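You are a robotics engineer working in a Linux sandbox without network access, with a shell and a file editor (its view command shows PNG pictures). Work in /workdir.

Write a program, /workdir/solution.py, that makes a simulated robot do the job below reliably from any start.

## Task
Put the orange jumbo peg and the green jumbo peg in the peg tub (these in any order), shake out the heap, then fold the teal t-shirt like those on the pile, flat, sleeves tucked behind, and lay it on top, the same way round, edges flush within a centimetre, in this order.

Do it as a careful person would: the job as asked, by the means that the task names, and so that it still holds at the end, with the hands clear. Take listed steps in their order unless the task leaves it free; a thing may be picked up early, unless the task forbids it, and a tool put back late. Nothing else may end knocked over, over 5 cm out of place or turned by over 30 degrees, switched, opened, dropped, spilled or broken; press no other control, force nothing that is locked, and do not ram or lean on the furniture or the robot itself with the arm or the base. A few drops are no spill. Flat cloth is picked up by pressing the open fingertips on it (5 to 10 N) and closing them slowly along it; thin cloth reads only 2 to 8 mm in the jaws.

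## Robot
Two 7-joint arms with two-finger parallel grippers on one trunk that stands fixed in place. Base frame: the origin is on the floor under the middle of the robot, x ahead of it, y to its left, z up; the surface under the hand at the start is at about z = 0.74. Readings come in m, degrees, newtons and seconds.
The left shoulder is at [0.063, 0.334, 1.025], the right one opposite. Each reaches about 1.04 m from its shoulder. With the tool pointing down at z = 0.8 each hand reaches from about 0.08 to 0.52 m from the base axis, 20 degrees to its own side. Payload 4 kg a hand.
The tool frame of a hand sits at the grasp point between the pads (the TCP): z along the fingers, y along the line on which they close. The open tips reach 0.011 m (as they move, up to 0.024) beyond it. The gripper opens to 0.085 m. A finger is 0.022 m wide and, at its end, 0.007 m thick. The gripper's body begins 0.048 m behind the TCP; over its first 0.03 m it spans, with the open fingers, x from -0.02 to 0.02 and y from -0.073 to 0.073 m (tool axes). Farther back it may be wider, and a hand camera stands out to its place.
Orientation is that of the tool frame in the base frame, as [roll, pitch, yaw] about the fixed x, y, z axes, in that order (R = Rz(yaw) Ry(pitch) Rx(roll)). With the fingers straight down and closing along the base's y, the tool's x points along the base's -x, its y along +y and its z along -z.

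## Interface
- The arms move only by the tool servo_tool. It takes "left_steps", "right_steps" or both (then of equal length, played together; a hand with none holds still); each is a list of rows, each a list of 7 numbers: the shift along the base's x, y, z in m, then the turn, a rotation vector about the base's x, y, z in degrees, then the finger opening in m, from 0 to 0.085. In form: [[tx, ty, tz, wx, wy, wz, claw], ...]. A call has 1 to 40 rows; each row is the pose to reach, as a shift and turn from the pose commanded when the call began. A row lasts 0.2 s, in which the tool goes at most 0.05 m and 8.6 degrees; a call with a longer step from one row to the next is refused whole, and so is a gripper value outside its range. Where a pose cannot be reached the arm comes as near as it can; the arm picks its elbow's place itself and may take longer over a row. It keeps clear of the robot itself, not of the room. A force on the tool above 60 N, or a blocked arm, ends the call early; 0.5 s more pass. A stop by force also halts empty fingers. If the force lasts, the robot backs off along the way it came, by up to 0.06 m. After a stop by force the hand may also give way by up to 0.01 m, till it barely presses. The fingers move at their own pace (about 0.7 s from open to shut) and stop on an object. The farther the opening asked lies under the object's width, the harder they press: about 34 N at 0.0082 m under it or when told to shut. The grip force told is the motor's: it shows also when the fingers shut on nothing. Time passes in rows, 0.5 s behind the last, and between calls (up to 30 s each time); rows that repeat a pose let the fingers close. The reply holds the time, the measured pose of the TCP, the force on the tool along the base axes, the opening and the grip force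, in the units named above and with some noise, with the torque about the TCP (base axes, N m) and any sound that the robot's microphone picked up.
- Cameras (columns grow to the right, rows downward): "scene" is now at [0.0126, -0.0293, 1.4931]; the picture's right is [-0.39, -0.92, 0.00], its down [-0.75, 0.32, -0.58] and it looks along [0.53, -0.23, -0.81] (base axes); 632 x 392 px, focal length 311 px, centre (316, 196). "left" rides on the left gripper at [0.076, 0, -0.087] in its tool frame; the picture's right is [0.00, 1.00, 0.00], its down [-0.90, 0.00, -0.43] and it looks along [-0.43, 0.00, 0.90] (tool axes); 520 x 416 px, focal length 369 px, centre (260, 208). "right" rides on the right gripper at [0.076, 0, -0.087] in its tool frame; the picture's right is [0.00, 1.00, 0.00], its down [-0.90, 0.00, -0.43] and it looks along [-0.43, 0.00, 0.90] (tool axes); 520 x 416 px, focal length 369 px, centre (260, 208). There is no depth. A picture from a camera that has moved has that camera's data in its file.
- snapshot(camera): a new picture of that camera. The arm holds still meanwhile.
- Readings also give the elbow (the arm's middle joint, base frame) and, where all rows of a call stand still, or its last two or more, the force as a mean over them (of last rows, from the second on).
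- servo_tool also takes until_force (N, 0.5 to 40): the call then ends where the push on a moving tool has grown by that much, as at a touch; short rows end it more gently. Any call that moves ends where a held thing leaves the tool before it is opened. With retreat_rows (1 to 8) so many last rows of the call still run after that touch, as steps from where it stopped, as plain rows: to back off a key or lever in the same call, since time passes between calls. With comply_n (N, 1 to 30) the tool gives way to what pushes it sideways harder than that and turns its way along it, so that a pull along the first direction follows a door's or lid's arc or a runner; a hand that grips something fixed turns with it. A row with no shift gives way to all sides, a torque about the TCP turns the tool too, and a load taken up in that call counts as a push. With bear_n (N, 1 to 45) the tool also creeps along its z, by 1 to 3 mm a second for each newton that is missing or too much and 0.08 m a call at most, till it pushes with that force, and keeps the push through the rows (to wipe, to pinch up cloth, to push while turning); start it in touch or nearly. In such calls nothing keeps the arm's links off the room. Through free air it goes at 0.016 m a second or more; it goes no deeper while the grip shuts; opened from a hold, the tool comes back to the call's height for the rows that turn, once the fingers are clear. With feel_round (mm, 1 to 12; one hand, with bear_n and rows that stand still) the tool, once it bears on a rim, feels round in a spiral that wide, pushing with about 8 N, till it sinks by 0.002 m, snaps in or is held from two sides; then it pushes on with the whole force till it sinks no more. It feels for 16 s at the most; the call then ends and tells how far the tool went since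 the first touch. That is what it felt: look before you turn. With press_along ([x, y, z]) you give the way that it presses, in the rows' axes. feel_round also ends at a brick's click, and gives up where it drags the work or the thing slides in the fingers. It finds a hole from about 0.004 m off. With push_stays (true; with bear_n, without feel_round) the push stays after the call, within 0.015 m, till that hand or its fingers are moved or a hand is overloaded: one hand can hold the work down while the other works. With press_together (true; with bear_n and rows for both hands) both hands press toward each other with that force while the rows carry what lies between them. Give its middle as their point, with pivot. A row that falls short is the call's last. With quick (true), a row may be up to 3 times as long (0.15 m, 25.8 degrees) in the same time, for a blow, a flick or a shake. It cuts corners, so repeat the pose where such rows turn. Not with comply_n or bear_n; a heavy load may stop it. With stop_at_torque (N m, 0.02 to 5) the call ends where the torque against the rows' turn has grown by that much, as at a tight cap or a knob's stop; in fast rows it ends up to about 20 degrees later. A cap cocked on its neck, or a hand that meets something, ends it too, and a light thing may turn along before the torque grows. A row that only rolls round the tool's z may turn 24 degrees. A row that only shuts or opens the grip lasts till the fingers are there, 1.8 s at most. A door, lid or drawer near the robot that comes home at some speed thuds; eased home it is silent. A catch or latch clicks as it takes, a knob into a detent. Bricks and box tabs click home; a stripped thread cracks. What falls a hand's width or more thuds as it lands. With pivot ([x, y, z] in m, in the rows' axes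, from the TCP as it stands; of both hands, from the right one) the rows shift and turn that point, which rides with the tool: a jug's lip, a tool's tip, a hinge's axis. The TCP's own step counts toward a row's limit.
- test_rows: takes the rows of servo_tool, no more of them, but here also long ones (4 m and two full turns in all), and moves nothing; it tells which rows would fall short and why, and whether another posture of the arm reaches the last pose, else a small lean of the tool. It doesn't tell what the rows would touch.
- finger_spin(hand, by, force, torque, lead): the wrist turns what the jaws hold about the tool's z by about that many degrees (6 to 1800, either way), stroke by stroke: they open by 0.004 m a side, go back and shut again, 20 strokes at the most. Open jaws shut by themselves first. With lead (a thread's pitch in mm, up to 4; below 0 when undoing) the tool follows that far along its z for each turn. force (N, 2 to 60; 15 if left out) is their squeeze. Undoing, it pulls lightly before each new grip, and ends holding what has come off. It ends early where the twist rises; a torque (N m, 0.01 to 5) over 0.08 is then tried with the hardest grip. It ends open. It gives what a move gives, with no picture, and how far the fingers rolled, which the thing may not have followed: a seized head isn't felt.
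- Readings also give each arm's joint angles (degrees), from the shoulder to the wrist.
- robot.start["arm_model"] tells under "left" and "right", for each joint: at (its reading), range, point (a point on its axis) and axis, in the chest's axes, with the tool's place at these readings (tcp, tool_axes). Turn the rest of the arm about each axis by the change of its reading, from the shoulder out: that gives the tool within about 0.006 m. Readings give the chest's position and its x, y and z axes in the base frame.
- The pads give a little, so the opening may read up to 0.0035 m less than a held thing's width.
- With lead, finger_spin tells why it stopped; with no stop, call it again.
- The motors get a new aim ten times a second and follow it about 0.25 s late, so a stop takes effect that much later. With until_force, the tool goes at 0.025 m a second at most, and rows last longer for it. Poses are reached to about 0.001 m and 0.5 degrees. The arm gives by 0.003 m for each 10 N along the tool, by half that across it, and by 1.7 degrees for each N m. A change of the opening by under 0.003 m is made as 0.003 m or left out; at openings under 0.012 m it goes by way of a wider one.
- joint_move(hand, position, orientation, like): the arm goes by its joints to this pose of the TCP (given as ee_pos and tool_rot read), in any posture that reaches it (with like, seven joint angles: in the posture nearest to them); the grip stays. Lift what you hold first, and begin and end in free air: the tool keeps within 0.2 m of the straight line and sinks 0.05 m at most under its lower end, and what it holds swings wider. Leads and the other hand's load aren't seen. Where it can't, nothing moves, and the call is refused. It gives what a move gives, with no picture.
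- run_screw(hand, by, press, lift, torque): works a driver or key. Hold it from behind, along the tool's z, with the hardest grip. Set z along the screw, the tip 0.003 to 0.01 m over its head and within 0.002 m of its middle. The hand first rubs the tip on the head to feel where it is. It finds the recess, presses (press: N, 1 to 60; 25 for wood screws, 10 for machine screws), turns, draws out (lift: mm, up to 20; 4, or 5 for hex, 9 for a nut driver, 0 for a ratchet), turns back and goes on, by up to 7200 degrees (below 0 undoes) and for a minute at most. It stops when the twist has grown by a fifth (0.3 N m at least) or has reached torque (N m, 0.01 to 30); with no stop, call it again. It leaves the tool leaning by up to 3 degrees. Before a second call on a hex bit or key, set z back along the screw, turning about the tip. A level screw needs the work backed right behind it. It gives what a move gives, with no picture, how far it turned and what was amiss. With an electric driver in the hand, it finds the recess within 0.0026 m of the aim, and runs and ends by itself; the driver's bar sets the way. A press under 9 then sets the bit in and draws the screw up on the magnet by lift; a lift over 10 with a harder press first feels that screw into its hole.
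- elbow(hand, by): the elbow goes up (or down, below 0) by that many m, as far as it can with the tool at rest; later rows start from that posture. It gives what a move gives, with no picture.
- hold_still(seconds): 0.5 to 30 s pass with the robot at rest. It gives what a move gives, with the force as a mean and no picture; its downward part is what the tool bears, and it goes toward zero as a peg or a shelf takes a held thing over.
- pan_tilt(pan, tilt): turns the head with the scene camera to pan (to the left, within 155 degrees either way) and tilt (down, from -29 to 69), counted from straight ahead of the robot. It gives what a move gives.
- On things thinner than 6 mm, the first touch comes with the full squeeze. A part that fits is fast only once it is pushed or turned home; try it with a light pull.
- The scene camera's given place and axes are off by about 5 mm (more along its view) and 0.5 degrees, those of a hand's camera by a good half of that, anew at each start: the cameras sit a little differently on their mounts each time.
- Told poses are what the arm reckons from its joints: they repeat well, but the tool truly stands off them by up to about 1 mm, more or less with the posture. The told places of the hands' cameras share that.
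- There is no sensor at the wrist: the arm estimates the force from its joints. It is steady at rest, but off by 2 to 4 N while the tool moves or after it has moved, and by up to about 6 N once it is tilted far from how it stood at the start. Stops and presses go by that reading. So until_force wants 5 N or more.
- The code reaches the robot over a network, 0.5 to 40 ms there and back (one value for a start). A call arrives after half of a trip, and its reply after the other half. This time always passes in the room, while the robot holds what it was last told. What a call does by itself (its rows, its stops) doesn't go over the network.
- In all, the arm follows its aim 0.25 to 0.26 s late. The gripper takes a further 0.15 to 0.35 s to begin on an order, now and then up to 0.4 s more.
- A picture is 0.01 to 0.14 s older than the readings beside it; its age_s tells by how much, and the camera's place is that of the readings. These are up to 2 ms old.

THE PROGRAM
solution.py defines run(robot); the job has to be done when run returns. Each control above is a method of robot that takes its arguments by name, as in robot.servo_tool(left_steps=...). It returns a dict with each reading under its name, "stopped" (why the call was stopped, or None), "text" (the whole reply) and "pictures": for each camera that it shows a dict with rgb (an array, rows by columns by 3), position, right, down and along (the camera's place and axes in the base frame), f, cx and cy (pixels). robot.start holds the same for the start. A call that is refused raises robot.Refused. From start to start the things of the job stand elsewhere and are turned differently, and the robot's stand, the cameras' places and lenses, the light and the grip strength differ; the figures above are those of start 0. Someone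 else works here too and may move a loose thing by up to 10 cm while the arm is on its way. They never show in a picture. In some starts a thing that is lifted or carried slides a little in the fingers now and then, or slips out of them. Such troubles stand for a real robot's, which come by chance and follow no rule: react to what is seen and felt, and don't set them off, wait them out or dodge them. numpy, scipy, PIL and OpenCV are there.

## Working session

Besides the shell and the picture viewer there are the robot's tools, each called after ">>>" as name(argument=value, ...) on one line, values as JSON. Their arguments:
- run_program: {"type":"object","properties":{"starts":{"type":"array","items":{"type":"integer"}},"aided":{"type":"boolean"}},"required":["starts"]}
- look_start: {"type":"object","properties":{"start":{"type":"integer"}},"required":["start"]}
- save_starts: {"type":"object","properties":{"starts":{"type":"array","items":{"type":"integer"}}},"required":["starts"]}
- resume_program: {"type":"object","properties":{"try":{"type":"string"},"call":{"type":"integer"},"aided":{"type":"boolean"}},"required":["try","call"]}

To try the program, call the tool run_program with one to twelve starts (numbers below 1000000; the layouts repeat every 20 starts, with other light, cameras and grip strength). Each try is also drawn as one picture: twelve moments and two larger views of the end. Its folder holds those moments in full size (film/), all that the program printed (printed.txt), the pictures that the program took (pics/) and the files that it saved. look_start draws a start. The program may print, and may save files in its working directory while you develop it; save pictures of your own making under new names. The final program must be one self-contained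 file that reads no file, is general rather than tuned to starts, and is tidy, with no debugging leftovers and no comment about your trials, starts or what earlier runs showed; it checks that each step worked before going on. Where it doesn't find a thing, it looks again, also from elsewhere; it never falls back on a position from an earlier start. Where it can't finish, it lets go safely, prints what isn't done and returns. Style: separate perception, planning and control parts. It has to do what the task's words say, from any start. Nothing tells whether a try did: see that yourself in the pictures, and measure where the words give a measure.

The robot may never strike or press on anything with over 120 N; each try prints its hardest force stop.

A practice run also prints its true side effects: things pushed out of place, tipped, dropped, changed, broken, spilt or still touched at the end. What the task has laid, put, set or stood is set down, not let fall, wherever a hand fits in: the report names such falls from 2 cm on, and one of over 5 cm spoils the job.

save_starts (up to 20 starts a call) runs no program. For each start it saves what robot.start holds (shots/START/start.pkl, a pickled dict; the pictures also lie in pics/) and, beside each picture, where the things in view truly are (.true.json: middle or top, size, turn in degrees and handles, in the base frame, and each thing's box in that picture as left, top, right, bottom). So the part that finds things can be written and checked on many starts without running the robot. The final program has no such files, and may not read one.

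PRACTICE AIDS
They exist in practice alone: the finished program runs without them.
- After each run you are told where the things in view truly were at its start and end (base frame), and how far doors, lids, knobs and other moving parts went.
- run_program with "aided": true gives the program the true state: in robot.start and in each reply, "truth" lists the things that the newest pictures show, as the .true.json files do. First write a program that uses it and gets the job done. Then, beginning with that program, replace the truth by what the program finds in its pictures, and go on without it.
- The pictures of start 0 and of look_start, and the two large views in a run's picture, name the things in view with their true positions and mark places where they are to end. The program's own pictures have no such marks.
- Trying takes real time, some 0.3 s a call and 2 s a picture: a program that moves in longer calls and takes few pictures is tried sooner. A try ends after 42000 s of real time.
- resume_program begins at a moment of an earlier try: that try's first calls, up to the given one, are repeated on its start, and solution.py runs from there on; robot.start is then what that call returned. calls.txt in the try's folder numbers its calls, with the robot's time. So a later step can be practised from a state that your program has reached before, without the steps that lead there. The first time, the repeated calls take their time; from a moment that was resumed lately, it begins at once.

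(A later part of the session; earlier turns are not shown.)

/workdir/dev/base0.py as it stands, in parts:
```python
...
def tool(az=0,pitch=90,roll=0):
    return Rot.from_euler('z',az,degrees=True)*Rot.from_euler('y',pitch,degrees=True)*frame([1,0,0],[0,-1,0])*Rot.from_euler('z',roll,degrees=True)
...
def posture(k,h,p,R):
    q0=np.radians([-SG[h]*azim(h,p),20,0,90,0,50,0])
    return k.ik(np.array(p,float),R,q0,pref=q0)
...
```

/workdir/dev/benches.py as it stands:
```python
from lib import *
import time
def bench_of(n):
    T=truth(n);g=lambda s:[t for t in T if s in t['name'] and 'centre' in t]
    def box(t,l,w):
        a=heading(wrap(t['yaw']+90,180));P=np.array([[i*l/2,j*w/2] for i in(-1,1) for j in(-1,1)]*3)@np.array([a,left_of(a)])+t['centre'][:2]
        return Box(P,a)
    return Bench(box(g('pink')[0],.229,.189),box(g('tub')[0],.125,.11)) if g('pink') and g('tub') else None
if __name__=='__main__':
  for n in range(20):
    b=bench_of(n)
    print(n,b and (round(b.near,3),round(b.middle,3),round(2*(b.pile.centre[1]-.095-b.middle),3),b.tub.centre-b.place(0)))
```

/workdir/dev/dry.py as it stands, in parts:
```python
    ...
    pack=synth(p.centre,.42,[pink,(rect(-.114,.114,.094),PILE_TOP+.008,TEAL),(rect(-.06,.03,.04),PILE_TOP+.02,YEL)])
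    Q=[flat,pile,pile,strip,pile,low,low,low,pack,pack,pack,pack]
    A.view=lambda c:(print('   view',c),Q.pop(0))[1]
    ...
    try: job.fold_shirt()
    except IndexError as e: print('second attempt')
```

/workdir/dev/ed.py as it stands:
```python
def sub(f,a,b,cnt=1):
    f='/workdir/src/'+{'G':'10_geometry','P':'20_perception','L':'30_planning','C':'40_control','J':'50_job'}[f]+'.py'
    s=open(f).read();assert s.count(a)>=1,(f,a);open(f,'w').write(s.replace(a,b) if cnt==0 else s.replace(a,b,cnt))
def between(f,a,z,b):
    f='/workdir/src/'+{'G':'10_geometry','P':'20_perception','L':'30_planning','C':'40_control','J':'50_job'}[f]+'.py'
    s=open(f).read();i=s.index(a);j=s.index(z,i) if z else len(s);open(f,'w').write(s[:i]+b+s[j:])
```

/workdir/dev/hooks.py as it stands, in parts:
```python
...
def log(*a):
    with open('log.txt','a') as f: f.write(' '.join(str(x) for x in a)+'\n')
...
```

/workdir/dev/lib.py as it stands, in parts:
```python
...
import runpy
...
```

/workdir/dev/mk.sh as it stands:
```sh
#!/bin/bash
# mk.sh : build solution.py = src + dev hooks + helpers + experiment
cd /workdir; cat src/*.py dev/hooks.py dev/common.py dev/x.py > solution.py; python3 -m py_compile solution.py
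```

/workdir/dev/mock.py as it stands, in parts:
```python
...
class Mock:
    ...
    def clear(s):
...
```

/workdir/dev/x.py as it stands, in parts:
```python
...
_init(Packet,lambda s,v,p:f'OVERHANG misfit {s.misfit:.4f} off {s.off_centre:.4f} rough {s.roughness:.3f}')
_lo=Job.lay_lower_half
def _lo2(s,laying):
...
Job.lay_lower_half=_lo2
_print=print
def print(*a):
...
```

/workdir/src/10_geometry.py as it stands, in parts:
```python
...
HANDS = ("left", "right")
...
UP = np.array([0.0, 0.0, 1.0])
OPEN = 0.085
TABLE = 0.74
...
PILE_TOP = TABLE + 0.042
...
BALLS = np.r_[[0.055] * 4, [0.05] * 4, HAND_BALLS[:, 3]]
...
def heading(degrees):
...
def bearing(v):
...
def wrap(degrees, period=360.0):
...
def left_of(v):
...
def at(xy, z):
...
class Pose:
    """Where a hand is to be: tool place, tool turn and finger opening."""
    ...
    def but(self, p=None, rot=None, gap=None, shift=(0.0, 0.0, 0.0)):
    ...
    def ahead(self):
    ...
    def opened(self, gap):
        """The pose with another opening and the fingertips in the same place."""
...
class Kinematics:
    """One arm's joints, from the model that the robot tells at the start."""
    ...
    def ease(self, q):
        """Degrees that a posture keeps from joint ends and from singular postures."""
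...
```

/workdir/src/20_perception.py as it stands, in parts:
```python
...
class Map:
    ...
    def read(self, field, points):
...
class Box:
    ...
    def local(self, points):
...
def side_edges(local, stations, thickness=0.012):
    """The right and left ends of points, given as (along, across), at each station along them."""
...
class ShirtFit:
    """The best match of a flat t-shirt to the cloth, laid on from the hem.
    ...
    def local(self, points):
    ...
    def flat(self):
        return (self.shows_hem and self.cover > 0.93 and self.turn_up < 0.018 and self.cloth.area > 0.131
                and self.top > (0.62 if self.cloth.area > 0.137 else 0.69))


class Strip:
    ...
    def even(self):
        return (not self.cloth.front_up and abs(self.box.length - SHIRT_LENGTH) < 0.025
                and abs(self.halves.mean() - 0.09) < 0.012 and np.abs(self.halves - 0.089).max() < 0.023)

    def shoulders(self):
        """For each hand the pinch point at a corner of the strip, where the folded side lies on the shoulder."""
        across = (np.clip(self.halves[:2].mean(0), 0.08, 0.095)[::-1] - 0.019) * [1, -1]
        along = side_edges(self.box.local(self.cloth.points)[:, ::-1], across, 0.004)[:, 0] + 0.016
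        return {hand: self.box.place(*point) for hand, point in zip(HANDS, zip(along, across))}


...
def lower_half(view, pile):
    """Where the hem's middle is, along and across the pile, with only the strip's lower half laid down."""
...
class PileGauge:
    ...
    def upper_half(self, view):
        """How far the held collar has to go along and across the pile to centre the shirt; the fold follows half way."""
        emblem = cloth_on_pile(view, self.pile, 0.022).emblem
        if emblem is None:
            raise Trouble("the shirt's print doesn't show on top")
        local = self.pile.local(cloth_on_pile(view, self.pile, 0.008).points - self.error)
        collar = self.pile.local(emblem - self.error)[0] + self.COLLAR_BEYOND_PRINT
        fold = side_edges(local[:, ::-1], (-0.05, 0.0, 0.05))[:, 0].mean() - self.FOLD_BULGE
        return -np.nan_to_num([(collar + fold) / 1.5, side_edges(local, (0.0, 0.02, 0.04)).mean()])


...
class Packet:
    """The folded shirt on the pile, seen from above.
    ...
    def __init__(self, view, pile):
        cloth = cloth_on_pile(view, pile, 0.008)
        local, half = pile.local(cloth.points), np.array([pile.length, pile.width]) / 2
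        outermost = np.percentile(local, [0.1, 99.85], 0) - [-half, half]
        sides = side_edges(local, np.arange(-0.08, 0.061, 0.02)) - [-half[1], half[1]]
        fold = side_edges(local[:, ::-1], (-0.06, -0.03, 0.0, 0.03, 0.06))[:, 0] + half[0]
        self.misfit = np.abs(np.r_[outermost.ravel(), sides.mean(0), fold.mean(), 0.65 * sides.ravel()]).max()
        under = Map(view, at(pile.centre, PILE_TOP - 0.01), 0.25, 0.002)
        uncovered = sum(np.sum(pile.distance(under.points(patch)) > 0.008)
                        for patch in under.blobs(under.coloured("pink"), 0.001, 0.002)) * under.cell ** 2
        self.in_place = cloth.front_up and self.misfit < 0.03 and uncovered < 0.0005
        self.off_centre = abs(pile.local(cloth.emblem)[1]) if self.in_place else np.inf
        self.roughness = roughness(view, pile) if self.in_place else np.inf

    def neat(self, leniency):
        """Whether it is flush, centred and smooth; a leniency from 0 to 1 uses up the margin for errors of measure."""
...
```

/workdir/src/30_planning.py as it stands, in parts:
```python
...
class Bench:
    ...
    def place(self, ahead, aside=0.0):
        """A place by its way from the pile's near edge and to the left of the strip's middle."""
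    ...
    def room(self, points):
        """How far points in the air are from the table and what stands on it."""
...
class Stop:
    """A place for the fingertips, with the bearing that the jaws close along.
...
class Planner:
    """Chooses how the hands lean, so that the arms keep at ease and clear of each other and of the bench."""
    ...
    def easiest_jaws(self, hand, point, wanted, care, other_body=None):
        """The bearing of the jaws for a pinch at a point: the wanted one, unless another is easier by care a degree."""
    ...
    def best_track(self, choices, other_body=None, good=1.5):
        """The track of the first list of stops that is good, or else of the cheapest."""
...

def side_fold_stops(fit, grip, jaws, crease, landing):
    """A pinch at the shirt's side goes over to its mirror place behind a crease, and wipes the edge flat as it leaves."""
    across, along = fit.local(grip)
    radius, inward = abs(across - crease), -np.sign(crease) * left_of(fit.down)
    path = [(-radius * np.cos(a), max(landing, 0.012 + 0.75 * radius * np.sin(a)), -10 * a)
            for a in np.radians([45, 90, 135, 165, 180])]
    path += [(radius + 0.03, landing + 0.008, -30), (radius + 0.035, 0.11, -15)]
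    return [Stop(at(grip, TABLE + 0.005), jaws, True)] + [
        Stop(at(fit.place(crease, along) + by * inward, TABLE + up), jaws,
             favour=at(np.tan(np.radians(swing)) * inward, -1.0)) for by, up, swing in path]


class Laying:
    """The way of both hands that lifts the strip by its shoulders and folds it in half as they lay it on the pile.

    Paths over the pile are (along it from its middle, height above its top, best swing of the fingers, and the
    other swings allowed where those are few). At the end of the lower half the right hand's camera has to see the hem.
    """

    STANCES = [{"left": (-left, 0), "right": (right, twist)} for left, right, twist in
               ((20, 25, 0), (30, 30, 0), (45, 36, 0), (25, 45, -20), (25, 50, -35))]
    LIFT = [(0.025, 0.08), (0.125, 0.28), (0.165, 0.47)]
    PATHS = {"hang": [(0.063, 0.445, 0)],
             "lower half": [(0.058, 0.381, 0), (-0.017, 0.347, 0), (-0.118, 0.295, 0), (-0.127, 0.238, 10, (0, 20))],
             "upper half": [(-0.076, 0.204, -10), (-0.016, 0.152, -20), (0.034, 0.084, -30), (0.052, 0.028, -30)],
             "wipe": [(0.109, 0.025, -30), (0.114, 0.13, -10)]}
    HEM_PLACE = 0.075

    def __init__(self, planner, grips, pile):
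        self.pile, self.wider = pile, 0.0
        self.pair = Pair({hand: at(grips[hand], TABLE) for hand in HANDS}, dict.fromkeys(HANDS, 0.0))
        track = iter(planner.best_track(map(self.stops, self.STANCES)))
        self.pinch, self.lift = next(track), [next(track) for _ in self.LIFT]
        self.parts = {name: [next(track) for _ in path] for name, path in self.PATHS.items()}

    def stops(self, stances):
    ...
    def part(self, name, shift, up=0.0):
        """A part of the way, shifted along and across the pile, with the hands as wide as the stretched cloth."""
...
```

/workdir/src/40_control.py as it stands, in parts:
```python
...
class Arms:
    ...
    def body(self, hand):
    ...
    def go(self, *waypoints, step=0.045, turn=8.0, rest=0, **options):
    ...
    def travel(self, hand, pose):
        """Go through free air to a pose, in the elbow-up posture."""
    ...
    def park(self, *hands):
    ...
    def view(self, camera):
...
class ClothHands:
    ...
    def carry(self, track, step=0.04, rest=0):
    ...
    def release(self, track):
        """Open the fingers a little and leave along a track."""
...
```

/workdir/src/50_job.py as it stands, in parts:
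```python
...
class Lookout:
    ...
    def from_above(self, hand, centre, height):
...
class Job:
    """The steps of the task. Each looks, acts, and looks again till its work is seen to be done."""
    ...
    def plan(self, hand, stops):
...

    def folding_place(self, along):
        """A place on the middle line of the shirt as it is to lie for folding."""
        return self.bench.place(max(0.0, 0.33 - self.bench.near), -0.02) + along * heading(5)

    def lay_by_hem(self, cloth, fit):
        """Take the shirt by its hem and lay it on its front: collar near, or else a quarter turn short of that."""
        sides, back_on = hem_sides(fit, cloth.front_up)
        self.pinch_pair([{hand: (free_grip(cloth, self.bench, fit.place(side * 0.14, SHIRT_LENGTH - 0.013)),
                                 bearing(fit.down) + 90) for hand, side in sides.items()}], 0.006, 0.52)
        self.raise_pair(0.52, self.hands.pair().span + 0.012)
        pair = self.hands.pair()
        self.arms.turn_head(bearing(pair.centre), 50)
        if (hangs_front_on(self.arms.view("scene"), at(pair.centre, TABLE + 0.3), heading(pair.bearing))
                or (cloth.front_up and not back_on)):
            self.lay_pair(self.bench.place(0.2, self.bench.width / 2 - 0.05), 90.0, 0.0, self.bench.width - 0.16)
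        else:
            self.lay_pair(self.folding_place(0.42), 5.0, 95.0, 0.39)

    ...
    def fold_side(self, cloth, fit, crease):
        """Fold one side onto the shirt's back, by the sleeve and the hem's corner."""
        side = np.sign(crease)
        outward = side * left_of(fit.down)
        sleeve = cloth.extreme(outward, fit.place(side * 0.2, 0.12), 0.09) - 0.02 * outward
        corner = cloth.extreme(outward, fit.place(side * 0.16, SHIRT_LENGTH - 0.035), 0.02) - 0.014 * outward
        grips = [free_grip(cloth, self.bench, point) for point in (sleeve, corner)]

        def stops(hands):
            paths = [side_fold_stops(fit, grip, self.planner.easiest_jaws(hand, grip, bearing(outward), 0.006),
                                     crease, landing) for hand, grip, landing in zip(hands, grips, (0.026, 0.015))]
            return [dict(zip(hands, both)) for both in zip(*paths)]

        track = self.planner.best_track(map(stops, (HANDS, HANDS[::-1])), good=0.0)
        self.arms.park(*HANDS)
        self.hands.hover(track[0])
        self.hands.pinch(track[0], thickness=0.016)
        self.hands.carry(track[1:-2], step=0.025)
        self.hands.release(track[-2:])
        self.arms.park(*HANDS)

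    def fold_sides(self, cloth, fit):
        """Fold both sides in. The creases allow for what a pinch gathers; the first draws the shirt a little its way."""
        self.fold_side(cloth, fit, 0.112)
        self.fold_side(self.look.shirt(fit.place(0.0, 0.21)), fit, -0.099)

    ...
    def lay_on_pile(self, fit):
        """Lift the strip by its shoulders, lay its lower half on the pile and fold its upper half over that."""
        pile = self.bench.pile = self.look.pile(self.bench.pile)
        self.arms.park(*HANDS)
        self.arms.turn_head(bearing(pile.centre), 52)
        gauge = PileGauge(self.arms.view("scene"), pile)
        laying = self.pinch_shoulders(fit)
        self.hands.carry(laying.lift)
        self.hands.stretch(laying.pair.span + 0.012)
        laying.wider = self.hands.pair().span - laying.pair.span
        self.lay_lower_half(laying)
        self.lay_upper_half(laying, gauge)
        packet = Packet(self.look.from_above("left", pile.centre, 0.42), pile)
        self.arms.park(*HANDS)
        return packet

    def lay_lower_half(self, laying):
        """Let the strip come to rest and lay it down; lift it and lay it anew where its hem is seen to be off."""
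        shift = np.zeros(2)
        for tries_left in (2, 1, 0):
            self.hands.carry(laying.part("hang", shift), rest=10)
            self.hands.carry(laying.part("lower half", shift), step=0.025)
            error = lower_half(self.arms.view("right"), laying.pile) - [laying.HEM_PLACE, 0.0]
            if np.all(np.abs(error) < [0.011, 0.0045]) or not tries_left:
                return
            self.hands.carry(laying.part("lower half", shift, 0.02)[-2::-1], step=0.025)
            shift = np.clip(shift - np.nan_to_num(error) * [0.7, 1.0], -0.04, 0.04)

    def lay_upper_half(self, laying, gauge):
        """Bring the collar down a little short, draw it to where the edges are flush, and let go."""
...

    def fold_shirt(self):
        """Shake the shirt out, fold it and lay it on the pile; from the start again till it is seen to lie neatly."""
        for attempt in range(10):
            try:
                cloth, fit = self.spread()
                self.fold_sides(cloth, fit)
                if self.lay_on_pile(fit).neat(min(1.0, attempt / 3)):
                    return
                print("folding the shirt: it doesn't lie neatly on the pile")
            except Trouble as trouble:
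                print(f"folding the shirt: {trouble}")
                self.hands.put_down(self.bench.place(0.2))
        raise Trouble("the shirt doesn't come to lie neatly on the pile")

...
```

```bash
cd /workdir/dev; cat > /tmp/e1.py <<'EOF'
import sys;sys.path.insert(0,'/workdir/dev')
from ed import *
between(L,'def side_fold_stops(','class Laying:','''def side_fold_stops(fit, grip, jaws, crease, landing):
    """A pinch at the shirt's side goes over to its mirror image behind a crease, and wipes the edge flat as it leaves."""
    across, along = fit.local(grip)
    radius, inward = abs(across - crease), -np.sign(crease) * left_of(fit.down)
    twist = wrap(jaws - bearing(inward), 180)
    path = [(-radius * np.cos(a), max(landing, 0.012 + 0.75 * radius * np.sin(a)), 1 - np.cos(a))
            for a in np.radians([45, 90, 135, 165, 180])]
    path += [(radius + 0.03, landing + 0.008, 2), (radius + 0.035, 0.11, 2)]
    return [Stop(at(grip, TABLE + 0.005), jaws, True)] + [
        Stop(at(fit.place(crease, along) + by * inward, TABLE + up), jaws - untwist * twist, favour=at(-0.2 * inward, -1.0))
        for by, up, untwist in path]


''')
sub(P,'''        along = side_edges(self.box.local(self.cloth.points)[:, ::-1], across, 0.004)[:, 0] + 0.016
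        return {hand: self.box.place(*point) for hand, point in zip(HANDS, zip(along, across))}''','''        ends = side_edges(self.box.local(self.cloth.points)[:, ::-1], across, 0.004)[:, 0]
        along = max(ends.mean() + 0.016, ends.max() + 0.014)
        return {hand: self.box.place(along, aside) for hand, aside in zip(HANDS, across)}''')
sub(P,'0.08, 0.095)[::-1]','0.08, 0.098)[::-1]')
sub(P,'abs(self.halves.mean() - 0.09) < 0.012 and np.abs(self.halves - 0.089).max() < 0.023','abs(self.halves.mean() - 0.094) < 0.013 and np.abs(self.halves - 0.094).max() < 0.026')
sub(P,'0.62 if self.cloth.area > 0.137','0.62 if self.cloth.area > 0.134')
sub(P,'sides.mean(0), fold.mean(), 0.65 * sides.ravel()]','fold.mean(), 0.85 * sides.mean(0), 0.6 * sides.ravel()]')
sub(P,'''        """How far the held collar has to go along and across the pile to centre the shirt; the fold follows half way."""''','''        """How far the held collar is off, along and across the pile, for a centred shirt; the fold follows it half way."""''')
sub(P,'return -np.nan_to_num([(collar + fold) / 1.5, side_edges(local, (0.0, 0.02, 0.04)).mean()])','return np.array([(collar + fold) / 1.5, side_edges(local, (0.0, 0.02, 0.04)).mean()])')
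between(J,'    def folding_place(','    def lay_by_hem(','''    def folding_place(self, along):
        """A place on the middle line of the shirt as it is to lie for folding: as straight ahead as there is room."""
        aside = min(max(-self.bench.middle, -0.02), self.bench.width / 2 - 0.228)
        return self.bench.place(max(0.0, 0.33 - self.bench.near), aside) + along * heading(5)

''')
sub(J,'self.planner.easiest_jaws(hand, grip, bearing(outward), 0.006)','self.planner.easiest_jaws(hand, grip, bearing(outward), 0.03)')
sub(J,'''        track = self.planner.best_track(map(stops, (HANDS, HANDS[::-1])), good=0.0)''','''        far_first = HANDS if side < 0 else HANDS[::-1]
        track = self.planner.best_track(map(stops, (far_first, far_first[::-1])))''')
sub(J,'cloth, fit, 0.112)','cloth, fit, 0.115)')
sub(J,'fit, -0.099)','fit, -0.103)')
between(J,'    def lay_lower_half(','    def fold_shirt(','''    def lay_half(self, laying, name, measure, within, gain):
        """Lay a half of the strip down; lift it and lay it anew where it is seen to be off. Returns the shift of its way."""
        shift = np.zeros(2)
        for tries_left in (2, 1, 0):
            if name == "lower half":
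                self.hands.carry(laying.part("hang", shift), rest=10)
            self.hands.carry(laying.part(name, shift), step=0.025)
            error = np.nan_to_num(measure())
            if np.all(np.abs(error) < within) or not tries_left:
                return shift
            self.hands.carry(laying.part(name, shift, 0.02)[-2::-1], step=0.025)
            shift = np.clip(shift - error * gain, -laying.LEEWAY[name], laying.LEEWAY[name])

''')
sub(J,'''        self.lay_lower_half(laying)
        self.lay_upper_half(laying, gauge)
''','''        self.lay_half(laying, "lower half", lambda: lower_half(self.arms.view("right"), pile) - [laying.HEM_PLACE, 0.0],
                      [0.011, 0.0045], [0.7, 1.0])
        shift = self.lay_half(laying, "upper half", lambda: gauge.upper_half(self.arms.view("scene")),
                              [0.005, 0.006], [1.0, 0.7])
        self.hands.release(laying.part("wipe", shift * [0, 1]))
        self.arms.park("right")
''')
sub(L,'''    HEM_PLACE = 0.075
''','''    LEEWAY = {"lower half": np.array([0.04, 0.04]), "upper half": np.array([0.03, 0.006])}
    HEM_PLACE = 0.075
''')
EOF
python3 /tmp/e1.py; cat ed.py; python3 - <<'EOF'
s=open('/workdir/dev/x.py').read()
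a=s.index('_lo=Job.lay_lower_half');b=s.index('_print=print')
open('/workdir/dev/x.py','w').write(s[:a]+s[b:])
EOF
bash mk.sh; python3 dry.py 2>&1 | tail -22
```

```text
def sub(f,a,b,cnt=1):
    f='/workdir/src/'+{'G':'10_geometry','P':'20_perception','L':'30_planning','C':'40_control','J':'50_job'}[f]+'.py'
    s=open(f).read();assert s.count(a)>=1,(f,a);open(f,'w').write(s.replace(a,b) if cnt==0 else s.replace(a,b,cnt))
def between(f,a,z,b):
    f='/workdir/src/'+{'G':'10_geometry','P':'20_perception','L':'30_planning','C':'40_control','J':'50_job'}[f]+'.py'
    s=open(f).read();i=s.index(a);j=s.index(z,i) if z else len(s);open(f,'w').write(s[:i]+b+s[j:])
  > track (0.73, {'r': [5, 15, 15, 15, 30, 30, 30, 15], 'l': [5, 15, 15, 15, 15, 15, 15, 15]}) 
   play 4 {'l': array([0.427, 0.071, 0.757]), 'r': array([0.724, 0.069, 0.759])} {}
   play 14 {'l': array([0.427, 0.071, 0.754]), 'r': array([0.724, 0.069, 0.756])} {'bear_n': 7.0, 'press_along': [0, 0, -1]}
   play 9 {'l': array([ 0.438, -0.052,  0.766]), 'r': array([0.73 , 0.003, 0.755])} {}
   play 1 {'l': array([ 0.438, -0.052,  0.767]), 'r': array([0.73 , 0.003, 0.756])} {}
   play 5 {'l': array([ 0.441, -0.087,  0.851]), 'r': array([ 0.733, -0.032,  0.851])} {}
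   view right
  > SAY folding the shirt: there is no room to pinch the shirt there
folding the shirt: there is no room to pinch the shirt there
   play 7 {'l': array([0.494, 0.185, 1.089]), 'r': array([ 0.586, -0.368,  1.199])} {}
   play 9 {'l': array([0.494, 0.185, 0.81 ]), 'r': array([ 0.586, -0.368,  0.81 ])} {}
   play 14 {'l': array([0.494, 0.185, 0.745]), 'r': array([ 0.586, -0.368,  0.745])} {'until_force': 6}
   play 1 {'l': array([0.497, 0.186, 0.735]), 'r': array([ 0.591, -0.368,  0.735])} {}
  > track (0.7, {'l': [5, 0, 15, 15, 15, 15, 0, 0], 'r': [15, 15, 30, 30, 30, 30, 30, 30]}) 
  > track (0.73, {'r': [5, 15, 15, 15, 30, 30, 30, 15], 'l': [5, 15, 15, 15, 15, 15, 15, 15]}) 
   play 4 {'l': array([0.427, 0.071, 0.757]), 'r': array([0.724, 0.069, 0.759])} {}
   play 14 {'l': array([0.427, 0.071, 0.754]), 'r': array([0.724, 0.069, 0.756])} {'bear_n': 7.0, 'press_along': [0, 0, -1]}
   play 9 {'l': array([ 0.438, -0.052,  0.766]), 'r': array([0.73 , 0.003, 0.755])} {}
   play 1 {'l': array([ 0.438, -0.052,  0.767]), 'r': array([0.73 , 0.003, 0.756])} {}
   play 5 {'l': array([ 0.441, -0.087,  0.851]), 'r': array([ 0.733, -0.032,  0.851])} {}
   view right
second attemptTraceback (most recent call last):
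  File "/tmp/e1.py", line 3, in <module>
    between(L,'def side_fold_stops(','class Laying:','''def side_fold_stops(fit, grip, jaws, crease, landing):
            ^
NameError: name 'L' is not defined
```

```bash
cd /workdir/dev; echo "G,P,L,C,J='GPLCJ'" >> ed.py; python3 /tmp/e1.py; sed -i 's/Q=\[flat,pile,pile,strip,pile,low/Q=[flat,pile,pile,strip,low/' dry.py; bash mk.sh; python3 dry.py 2>&1 | tail -24
cat > s5.py <<'EOF'
"""s5.py: side fold plans on all benches"""
from p2 import *
from benches import bench_of
import pickle
start=pickle.load(open('/workdir/shots/19/start.pkl','rb'))
class R:
    def __init__(s): s.start=start
class Fit:
    place=ShirtFit.place;local=ShirtFit.local
class Cl:
    def extreme(s,way,near,within): return near
_t=Planner.track;costs=[]
def tr(s,*a):
    r=_t(s,*a);costs.append(round(r[1],1));return r
Planner.track=tr
import lib;lib.free_grip=lambda c,b,w:w
for n in range(20):
    b=bench_of(n)
    if b is None: continue
    job=Job(R());job.bench=job.planner.bench=b;fit=Fit();fit.down=heading(5);fit.collar=job.folding_place(0.004);T=[]
    job.arms.park=lambda *a:0;job.hands.hover=lambda *a:0;job.hands.pinch=lambda p,**k:T.append(p);job.hands.carry=lambda t,**k:T.extend(t);job.hands.release=lambda t:T.extend(t)
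    s=f'{n:2d}'
    for c in (.115,-.103):
        T.clear();costs.clear();job.fold_side(Cl(),fit,c);inw=at(-np.sign(c)*heading(95),0);s+=f' || {costs}'
        for h in T[0]:
            s+=' '+h[0]
            for p in (T[0][h],T[5][h]): s+=' (%3.0f %3.0f %3.0f)'%(wrap(p.jaws-95,180),np.degrees(np.arctan2(p.ahead@inw,-p.ahead[2])),np.degrees(np.arctan2(p.ahead[:2]@fit.down,-p.ahead[2])))
    print(s)
EOF
python3 s5.py
```

```text
   play 12 {'l': array([0.511, 0.284, 1.227]), 'r': array([0.511, 0.128, 1.227])} {}
   play 15 {'l': array([0.321, 0.284, 1.02 ]), 'r': array([0.321, 0.128, 1.02 ])} {}
   view right
  > lower_half [0.088 0.002]
   play 13 {'l': array([0.506, 0.284, 1.183]), 'r': array([0.506, 0.128, 1.183])} {}
   play 12 {'l': array([0.502, 0.282, 1.227]), 'r': array([0.502, 0.126, 1.227])} {}
   play 15 {'l': array([0.312, 0.282, 1.02 ]), 'r': array([0.312, 0.126, 1.02 ])} {}
   view right
  > lower_half [0.088 0.002]
   play 15 {'l': array([0.509, 0.286, 0.81 ]), 'r': array([0.509, 0.13 , 0.81 ])} {}
   view scene
  > upper_half [-0.014  0.002] 
   play 12 {'l': array([0.381, 0.286, 1.006]), 'r': array([0.381, 0.13 , 1.006])} {}
   play 12 {'l': array([0.523, 0.284, 0.81 ]), 'r': array([0.523, 0.129, 0.81 ])} {}
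   view scene
  > upper_half [-0.014  0.002] 
   play 12 {'l': array([0.395, 0.284, 1.006]), 'r': array([0.395, 0.129, 1.006])} {}
   play 12 {'l': array([0.537, 0.283, 0.81 ]), 'r': array([0.537, 0.128, 0.81 ])} {}
   view scene
  > upper_half [-0.014  0.002] 
   play 1 {'l': array([0.537, 0.283, 0.811]), 'r': array([0.537, 0.127, 0.811])} {}
   play 7 {'l': array([0.571, 0.283, 0.913]), 'r': array([0.571, 0.127, 0.913])} {}
   view left
  > OVERHANG misfit 0.0030 off 0.0010 rough 0.000
 0 || [0.6] r (  0   0   5) (  0 -15   0) l (  0   0  10) (  0   0  15) || [0.8] l (  0  -0  20) (  0 -15   0) r (  0  -0  25) (  0   0   0)
 1 || [0.6] r (  0   0   5) (  0 -15   0) l (  0   0  10) (  0   0  15) || [0.7] l (  0  -0  20) (  0 -15   0) r (  0  -0  25) (  0   0   0)
 2 || [1.0] r (  0   0  15) (  0 -15   0) l (  0   0  20) ( -4  22  22) || [0.9] l (-15 -15  44) ( 15 -15   4) r (  0  -0  25) (  0  -0  15)
 4 || [0.4] r (  0   0   5) (  0 -15   0) l (  0   0   5) (  0  -0   0) || [0.6] l (  0  -0  15) (  0 -15   0) r (  0  -0  20) (  0  -0  15)
 5 || [0.6] r (  0   0  10) (  0 -15   0) l (  0   0   5) (  0   0  15) || [0.7] l (  0  -0  15) (  0 -15   0) r (  0  -0  25) ( -1 -11  11)
 6 || [0.7] r (  0   0   5) (  0 -15   0) l (  0   0  10) (  0   0  15) || [0.9] l (-15  -8  29) ( 15 -15   4) r (  0  -0  25) (  0   0   0)
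 7 || [0.6] r (  0   0   5) (  0 -15   0) l (  0   0  10) (  0   0  15) || [0.7] l (  0  -0  20) (  0 -15   0) r (  0  -0  25) (  0   0   0)
 8 || [0.4] r (  0   0   5) (  0 -15   0) l (  0   0   5) (  1 -11  11) || [0.6] l (  0  -0  10) (  0 -15   0) r (  0  -0  15) ( -1 -11  11)
 9 || [0.5] r (  0   0   5) (  0 -15   0) l (  0   0   5) (  1 -11  11) || [0.6] l (  0  -0  10) (  0 -15   0) r (  0  -0  20) ( -1 -11  11)
10 || [1.0] r (  0   0  25) (  0 -15   0) l (  0   0  25) ( -4  22  22) || [1.0] l (-15  -8  29) ( 15 -15   4) r (  0  -0  30) (  0  -0  15)
11 || [0.6] r (  0   0  15) (  0 -15   0) l (  0   0  15) (  0   0  15) || [1.0] l (  0  -0  25) (  0 -15   0) r (  0  -0  30) (  0  -0  30)
12 || [0.7] r (  0   0  10) (  0 -15   0) l (  0   0  10) ( -1  11  11) || [0.9] l (-15 -12  39) ( 15 -15   4) r (  0  -0  25) (  0   0   0)
13 || [1.0] r (  0   0  25) (  0 -15   0) l (  0   0  25) ( -4  22  22) || [1.3] l (  0  -0  35) (  0 -15   0) r (  0  -0  40) (  0  -0  30)
14 || [1.1] r (  0   0  25) (  0 -15   0) l (  0   0  25) ( -4  22  22) || [1.0] l (-15 -15  44) ( 15 -15   4) r (  0  -0  25) (  0  -0  15)
15 || [0.9] r (  0   0  25) (  0 -15   0) l (  0   0  15) (  0   0  30) || [1.1] l (  0  -0  25) (  0 -15   0) r (  0  -0  30) (  0  -0  30)
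16 || [0.7] r (  0   0  15) (  0 -15   0) l (  0   0  10) (  0   0  15) || [0.7] l (  0  -0  15) (  0 -15   0) r (  0  -0  20) (  0  -0  15)
17 || [0.9] r (  0   0  15) (  0 -15   0) l (  0   0  20) ( -4  22  22) || [0.9] l (-15 -10  34) ( 15 -15   4) r (  0  -0  25) (  0  -0  15)
18 || [0.5] r (  0   0  10) (  0 -15   0) l (  0  -0   0) (  0   0  15) || [0.6] l (  0  -0  10) (  0 -15   0) r (  0  -0  20) ( -1 -11  11)
19 || [0.6] r (  0   0   5) (  0 -15   0) l (  0   0  10) (  0   0  15) || [0.8] l (  0  -0  20) (  0 -15   0) r (  0  -0  25) (  0   0   0)
```

```bash
cd /workdir; ls runs/022_start249 runs/022_start249/film; python3 -c "
from PIL import Image
im=Image.open('runs/022_start249/film.png');print(im.size)"; grep "snap" runs/022_start249/log.txt | tail -1; python3 - <<'EOF'
import json
for t in json.load(open('/workdir/shots/9/pics/000_scene.true.json'))['things']:
    if 'shirt' in t['name']: print(t)
EOF
```

```text
runs/022_start249:
calls.txt
film
film.png
log.txt
pics
printed.txt
solution.py

runs/022_start249/film:
00_0s.png
01_32s.png
02_57s.png
03_99s.png
04_148s.png
05_188s.png
06_277s.png
07_348s.png
08_474s.png
09_613s.png
10_653s.png
11_689s.png
(1280, 1000)
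#242 snap left own [0.478 0.25  0.797 0.469 0.234 0.79  0.441 0.168 0.789 0.44  0.31  0.792] neck [0.513, 0.251, 0.783] open 0.26 top 0.819 corners [0.292 0.315 0.798 0.304 0.152 0.798 0.512 0.165 0.793 0.499 0.335 0.787]
{'name': 'teal t-shirt', 'centre': [0.519, -0.003, 0.772], 'corners': [[0.402, -0.05, 0.748], [0.475, -0.101, 0.742], [0.619, 0.068, 0.744], [0.57, 0.098, 0.744]], 'top_z': 0.851, 'own_corners': [[0.515, 0.076, 0.741], [0.524, 0.004, 0.741], [0.421, -0.052, 0.741], [0.596, 0.052, 0.741]], 'lies_open': 0.21, 'neck': [0.497, -0.087, 0.745], 'box': [252, 172, 311, 226]}
{'name': 'folded pink t-shirt', 'centre': [0.402, 0.247, 0.771], 'size': [0.189, 0.229, 0.021], 'yaw': -89.0, 'tilt': 0, 'foot_top_z': [0.761, 0.782], 'box': [176, 210, 237, 282]}
{'name': 'folded yellow t-shirt', 'centre': [0.41, 0.249, 0.75], 'size': [0.189, 0.229, 0.021], 'yaw': -90.0, 'tilt': 0, 'foot_top_z': [0.738, 0.762], 'box': [180, 215, 237, 283]}
```

View /workdir/runs/022_start249/film.png

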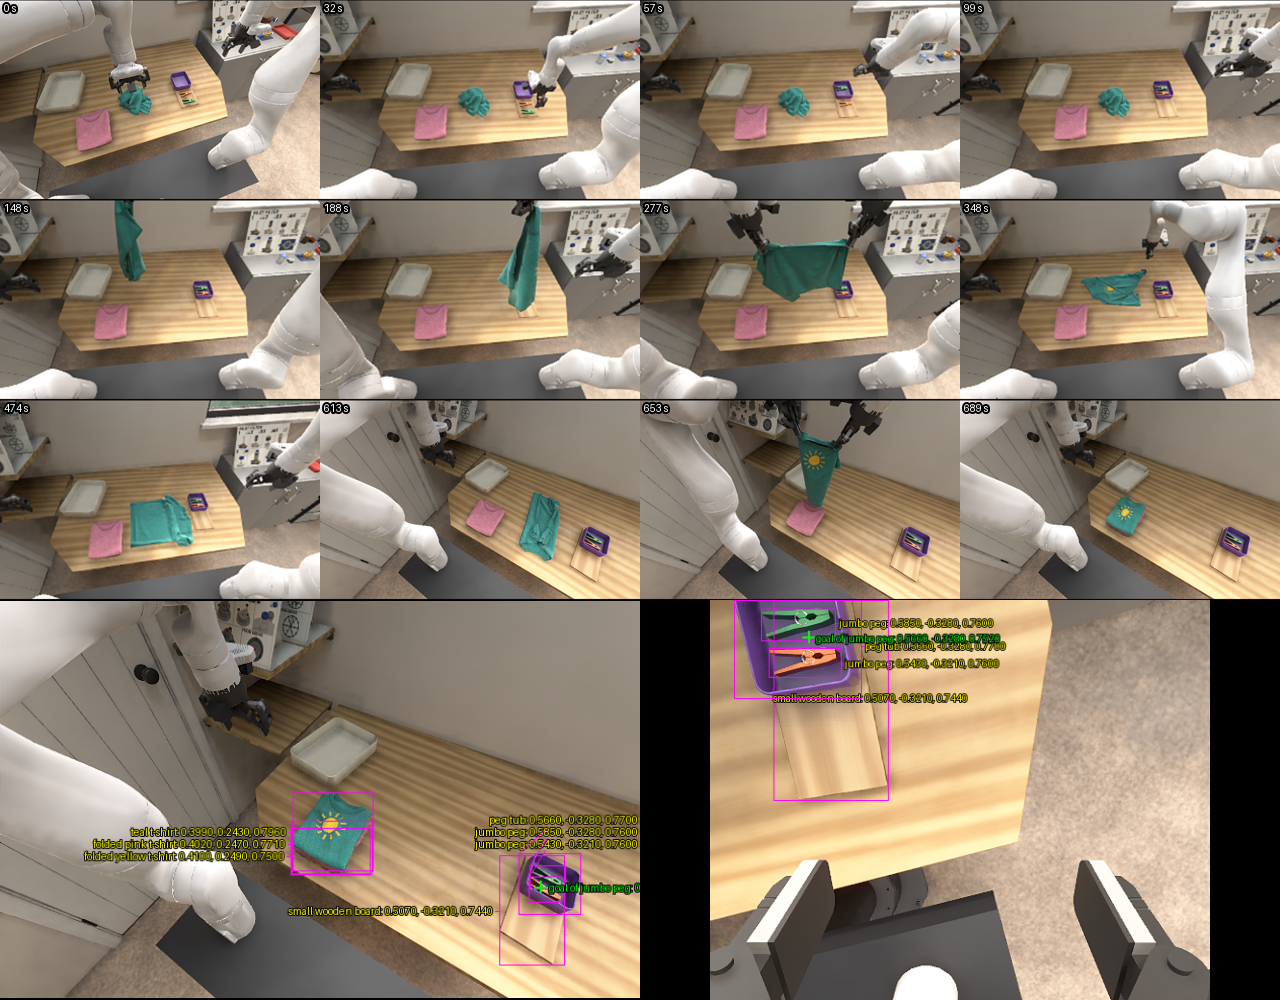

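```bash
cd /workdir/dev; python3 - <<'EOF'
s=open('/workdir/dev/x.py').read()
s=s.replace('CAP=620','CAP=500').replace('_print=print','''_lp=Job.lay_on_pile
def _lp2(s,fit):
    try: r=_lp(s,fit)
    except Trouble as t:
        print('FAILED',t);raise TimeoutError('first cycle')
    print('neat',r.neat(0),r.neat(1));A=s.arms;p=s.bench.pile
    def side():
        c=p.place(0,-.2);rot=tool(bearing(p.left)-25,20);pose=Pose(at(p.centre-.2*heading(bearing(p.left)-25),TABLE+.1),rot,OPEN)
        if A.kinematics['right'].posture(pose.p,pose.rot) is not None:
            A.travel('right',pose);A.view('right');log('  > PIC S right');A.park('right')
    side()
    spots=[p.place(a,b) for a,b in((-.06,.03),(-.015,.03),(.03,.03),(.03,-.03),(-.015,-.03),(-.06,-.03))]
    T=[t.opened(.03) for t in s.plan('left',[Stop(at(q,PILE_TOP+.045),bearing(p.left),True) for q in spots])]
    A.travel('left',T[0].but(shift=.07*UP))
    for t in T:
        A.go({'left':A.pose['left'].but(shift=max(0,t.p[2]-A.pose['left'].p[2])*UP)},{'left':t},{'left':t.but(shift=-.026*UP)},step=.03)
    A.shift('left',.06*UP)
    Packet(s.look.from_above('left',p.centre,.42),p);A.park('left')
    raise TimeoutError('first cycle')
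Job.lay_on_pile=_lp2
_print=print''')
open('/workdir/dev/x.py','w').write(s)
EOF
bash mk.sh; sed -i 's/pack,pack,pack,pack\]/pack,pack,pack,pack,pack,pack]/; s/except IndexError as e/except (IndexError,TimeoutError) as e/' dry.py; python3 dry.py 2>&1 | tail -16
python3 - <<'EOF'
import sys;sys.path.insert(0,'/workdir/dev')
from benches import *
import pickle
start=pickle.load(open('/workdir/shots/19/start.pkl','rb'));K=Kinematics(start,'right')
for n in range(20):
    b=bench_of(n)
    if b:
        p=b.pile;rot=tool(bearing(p.left)-25,20);pose=Pose(at(p.centre-.2*heading(bearing(p.left)-25),TABLE+.1),rot,OPEN);q=K.posture(pose.p,pose.rot)
        print(n,q is not None and (round(K.ease(q)),round((b.room(K.body(q))-BALLS).min(),3)),end='; ')
EOF
```

```text
   play 7 {'l': array([0.571, 0.283, 0.913]), 'r': array([0.571, 0.127, 0.913])} {}
   view left
  > OVERHANG misfit 0.0030 off 0.0010 rough 0.000
  > SAY neat True True
neat True True
  > track (0.04, {'l': [0, 0, 0, 0, 0, 0]}) 
   play 5 {'l': array([0.397, 0.238, 0.801])} {}
   play 4 {'l': array([0.442, 0.238, 0.801])} {}
   play 4 {'l': array([0.487, 0.238, 0.801])} {}
   play 4 {'l': array([0.487, 0.178, 0.801])} {}
   play 4 {'l': array([0.442, 0.178, 0.801])} {}
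   play 4 {'l': array([0.397, 0.178, 0.801])} {}
   play 2 {'l': array([0.397, 0.178, 0.861])} {}
   view left
  > OVERHANG misfit 0.0030 off 0.0010 rough 0.000
second attempt
0 False; 1 False; 2 (2, np.float64(0.059)); 4 False; 5 False; 6 False; 7 False; 8 False; 9 False; 10 False; 11 False; 12 False; 13 False; 14 (6, np.float64(0.059)); 15 False; 16 (6, np.float64(0.059)); 17 (1, np.float64(0.059)); 18 False; 19 False; 
```

```bash
cd /workdir/dev; python3 - <<'EOF'
from benches import *
import pickle
start=pickle.load(open('/workdir/shots/19/start.pkl','rb'));K=Kinematics(start,'right')
for az,pt,d,h in ((90,30,.15,.1),(90,25,.17,.08),(110,25,.17,.08),(75,35,.13,.08)):
  for n in range(20):
    b=bench_of(n)
    if b:
        p=b.pile;rot=tool(az,pt);pose=Pose(at(p.centre-d*heading(az),TABLE+h),rot,OPEN);q=K.posture(pose.p,pose.rot)
        print(n,q is not None and (round(K.ease(q)),int((b.room(K.body(q))-BALLS).min()*1e3)),end='; ')
  print()
EOF
```

```text
0 (3, 51); 1 (3, 51); 2 (18, 51); 4 (21, 51); 5 (15, 51); 6 (1, 51); 7 (3, 51); 8 (9, 51); 9 (7, 51); 10 (29, 51); 11 (32, 50); 12 (12, 51); 13 (40, 51); 14 (27, 51); 15 (35, 51); 16 (23, 51); 17 (19, 51); 18 (14, 51); 19 False; 
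0 False; 1 False; 2 (11, 50); 4 (12, 50); 5 (6, 50); 6 False; 7 False; 8 (0, 50); 9 False; 10 (22, 50); 11 (22, 50); 12 (5, 50); 13 (33, 50); 14 (21, 50); 15 (26, 50); 16 (15, 50); 17 (12, 50); 18 (6, 50); 19 (4, 50); 
0 (21, 50); 1 (21, 50); 2 (33, 50); 4 (36, 50); 5 (32, 50); 6 (19, 50); 7 (21, 50); 8 (27, 50); 9 (26, 50); 10 (28, 50); 11 (27, 50); 12 (28, 50); 13 (15, 50); 14 (29, 50); 15 (24, 50); 16 (34, 50); 17 (34, 50); 18 (32, 50); 19 (15, 50); 
0 (0, 29); 1 False; 2 (1, 29); 4 (7, 29); 5 (0, 29); 6 (2, 29); 7 False; 8 False; 9 False; 10 (15, 29); 11 (17, 29); 12 False; 13 (29, 29); 14 (12, 29); 15 (21, 29); 16 (8, 29); 17 (3, 29); 18 (1, 29); 19 False; 
```

```bash
cd /workdir/dev; python3 - <<'EOF'
s=open('/workdir/dev/x.py').read()
s=s.replace("c=p.place(0,-.2);rot=tool(bearing(p.left)-25,20);pose=Pose(at(p.centre-.2*heading(bearing(p.left)-25),TABLE+.1),rot,OPEN)","rot=tool(110,18);pose=Pose(at(p.centre-.17*heading(110),TABLE+.07),rot,OPEN)")
s=s.replace("A.travel('right',pose);A.view('right');log('  > PIC S right');A.park('right')","A.travel('right',pose.but(shift=.12*UP));A.go({'right':pose});A.view('right');log('  > PIC S right');A.shift('right',.12*UP);A.park('right')")
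open('/workdir/dev/x.py','w').write(s)
EOF
bash mk.sh; python3 dry.py 2>&1 | tail -16
```

```text
neat True True
   play 3 {'r': array([0.512, 0.058, 0.807])} {}
   view right
  > PIC S right
   play 3 {'r': array([0.512, 0.058, 0.927])} {}
  > track (0.04, {'l': [0, 0, 0, 0, 0, 0]}) 
   play 5 {'l': array([0.397, 0.238, 0.801])} {}
   play 4 {'l': array([0.442, 0.238, 0.801])} {}
   play 4 {'l': array([0.487, 0.238, 0.801])} {}
   play 4 {'l': array([0.487, 0.178, 0.801])} {}
   play 4 {'l': array([0.442, 0.178, 0.801])} {}
   play 4 {'l': array([0.397, 0.178, 0.801])} {}
   play 2 {'l': array([0.397, 0.178, 0.861])} {}
   view left
  > OVERHANG misfit 0.0030 off 0.0010 rough 0.000
second attempt
```

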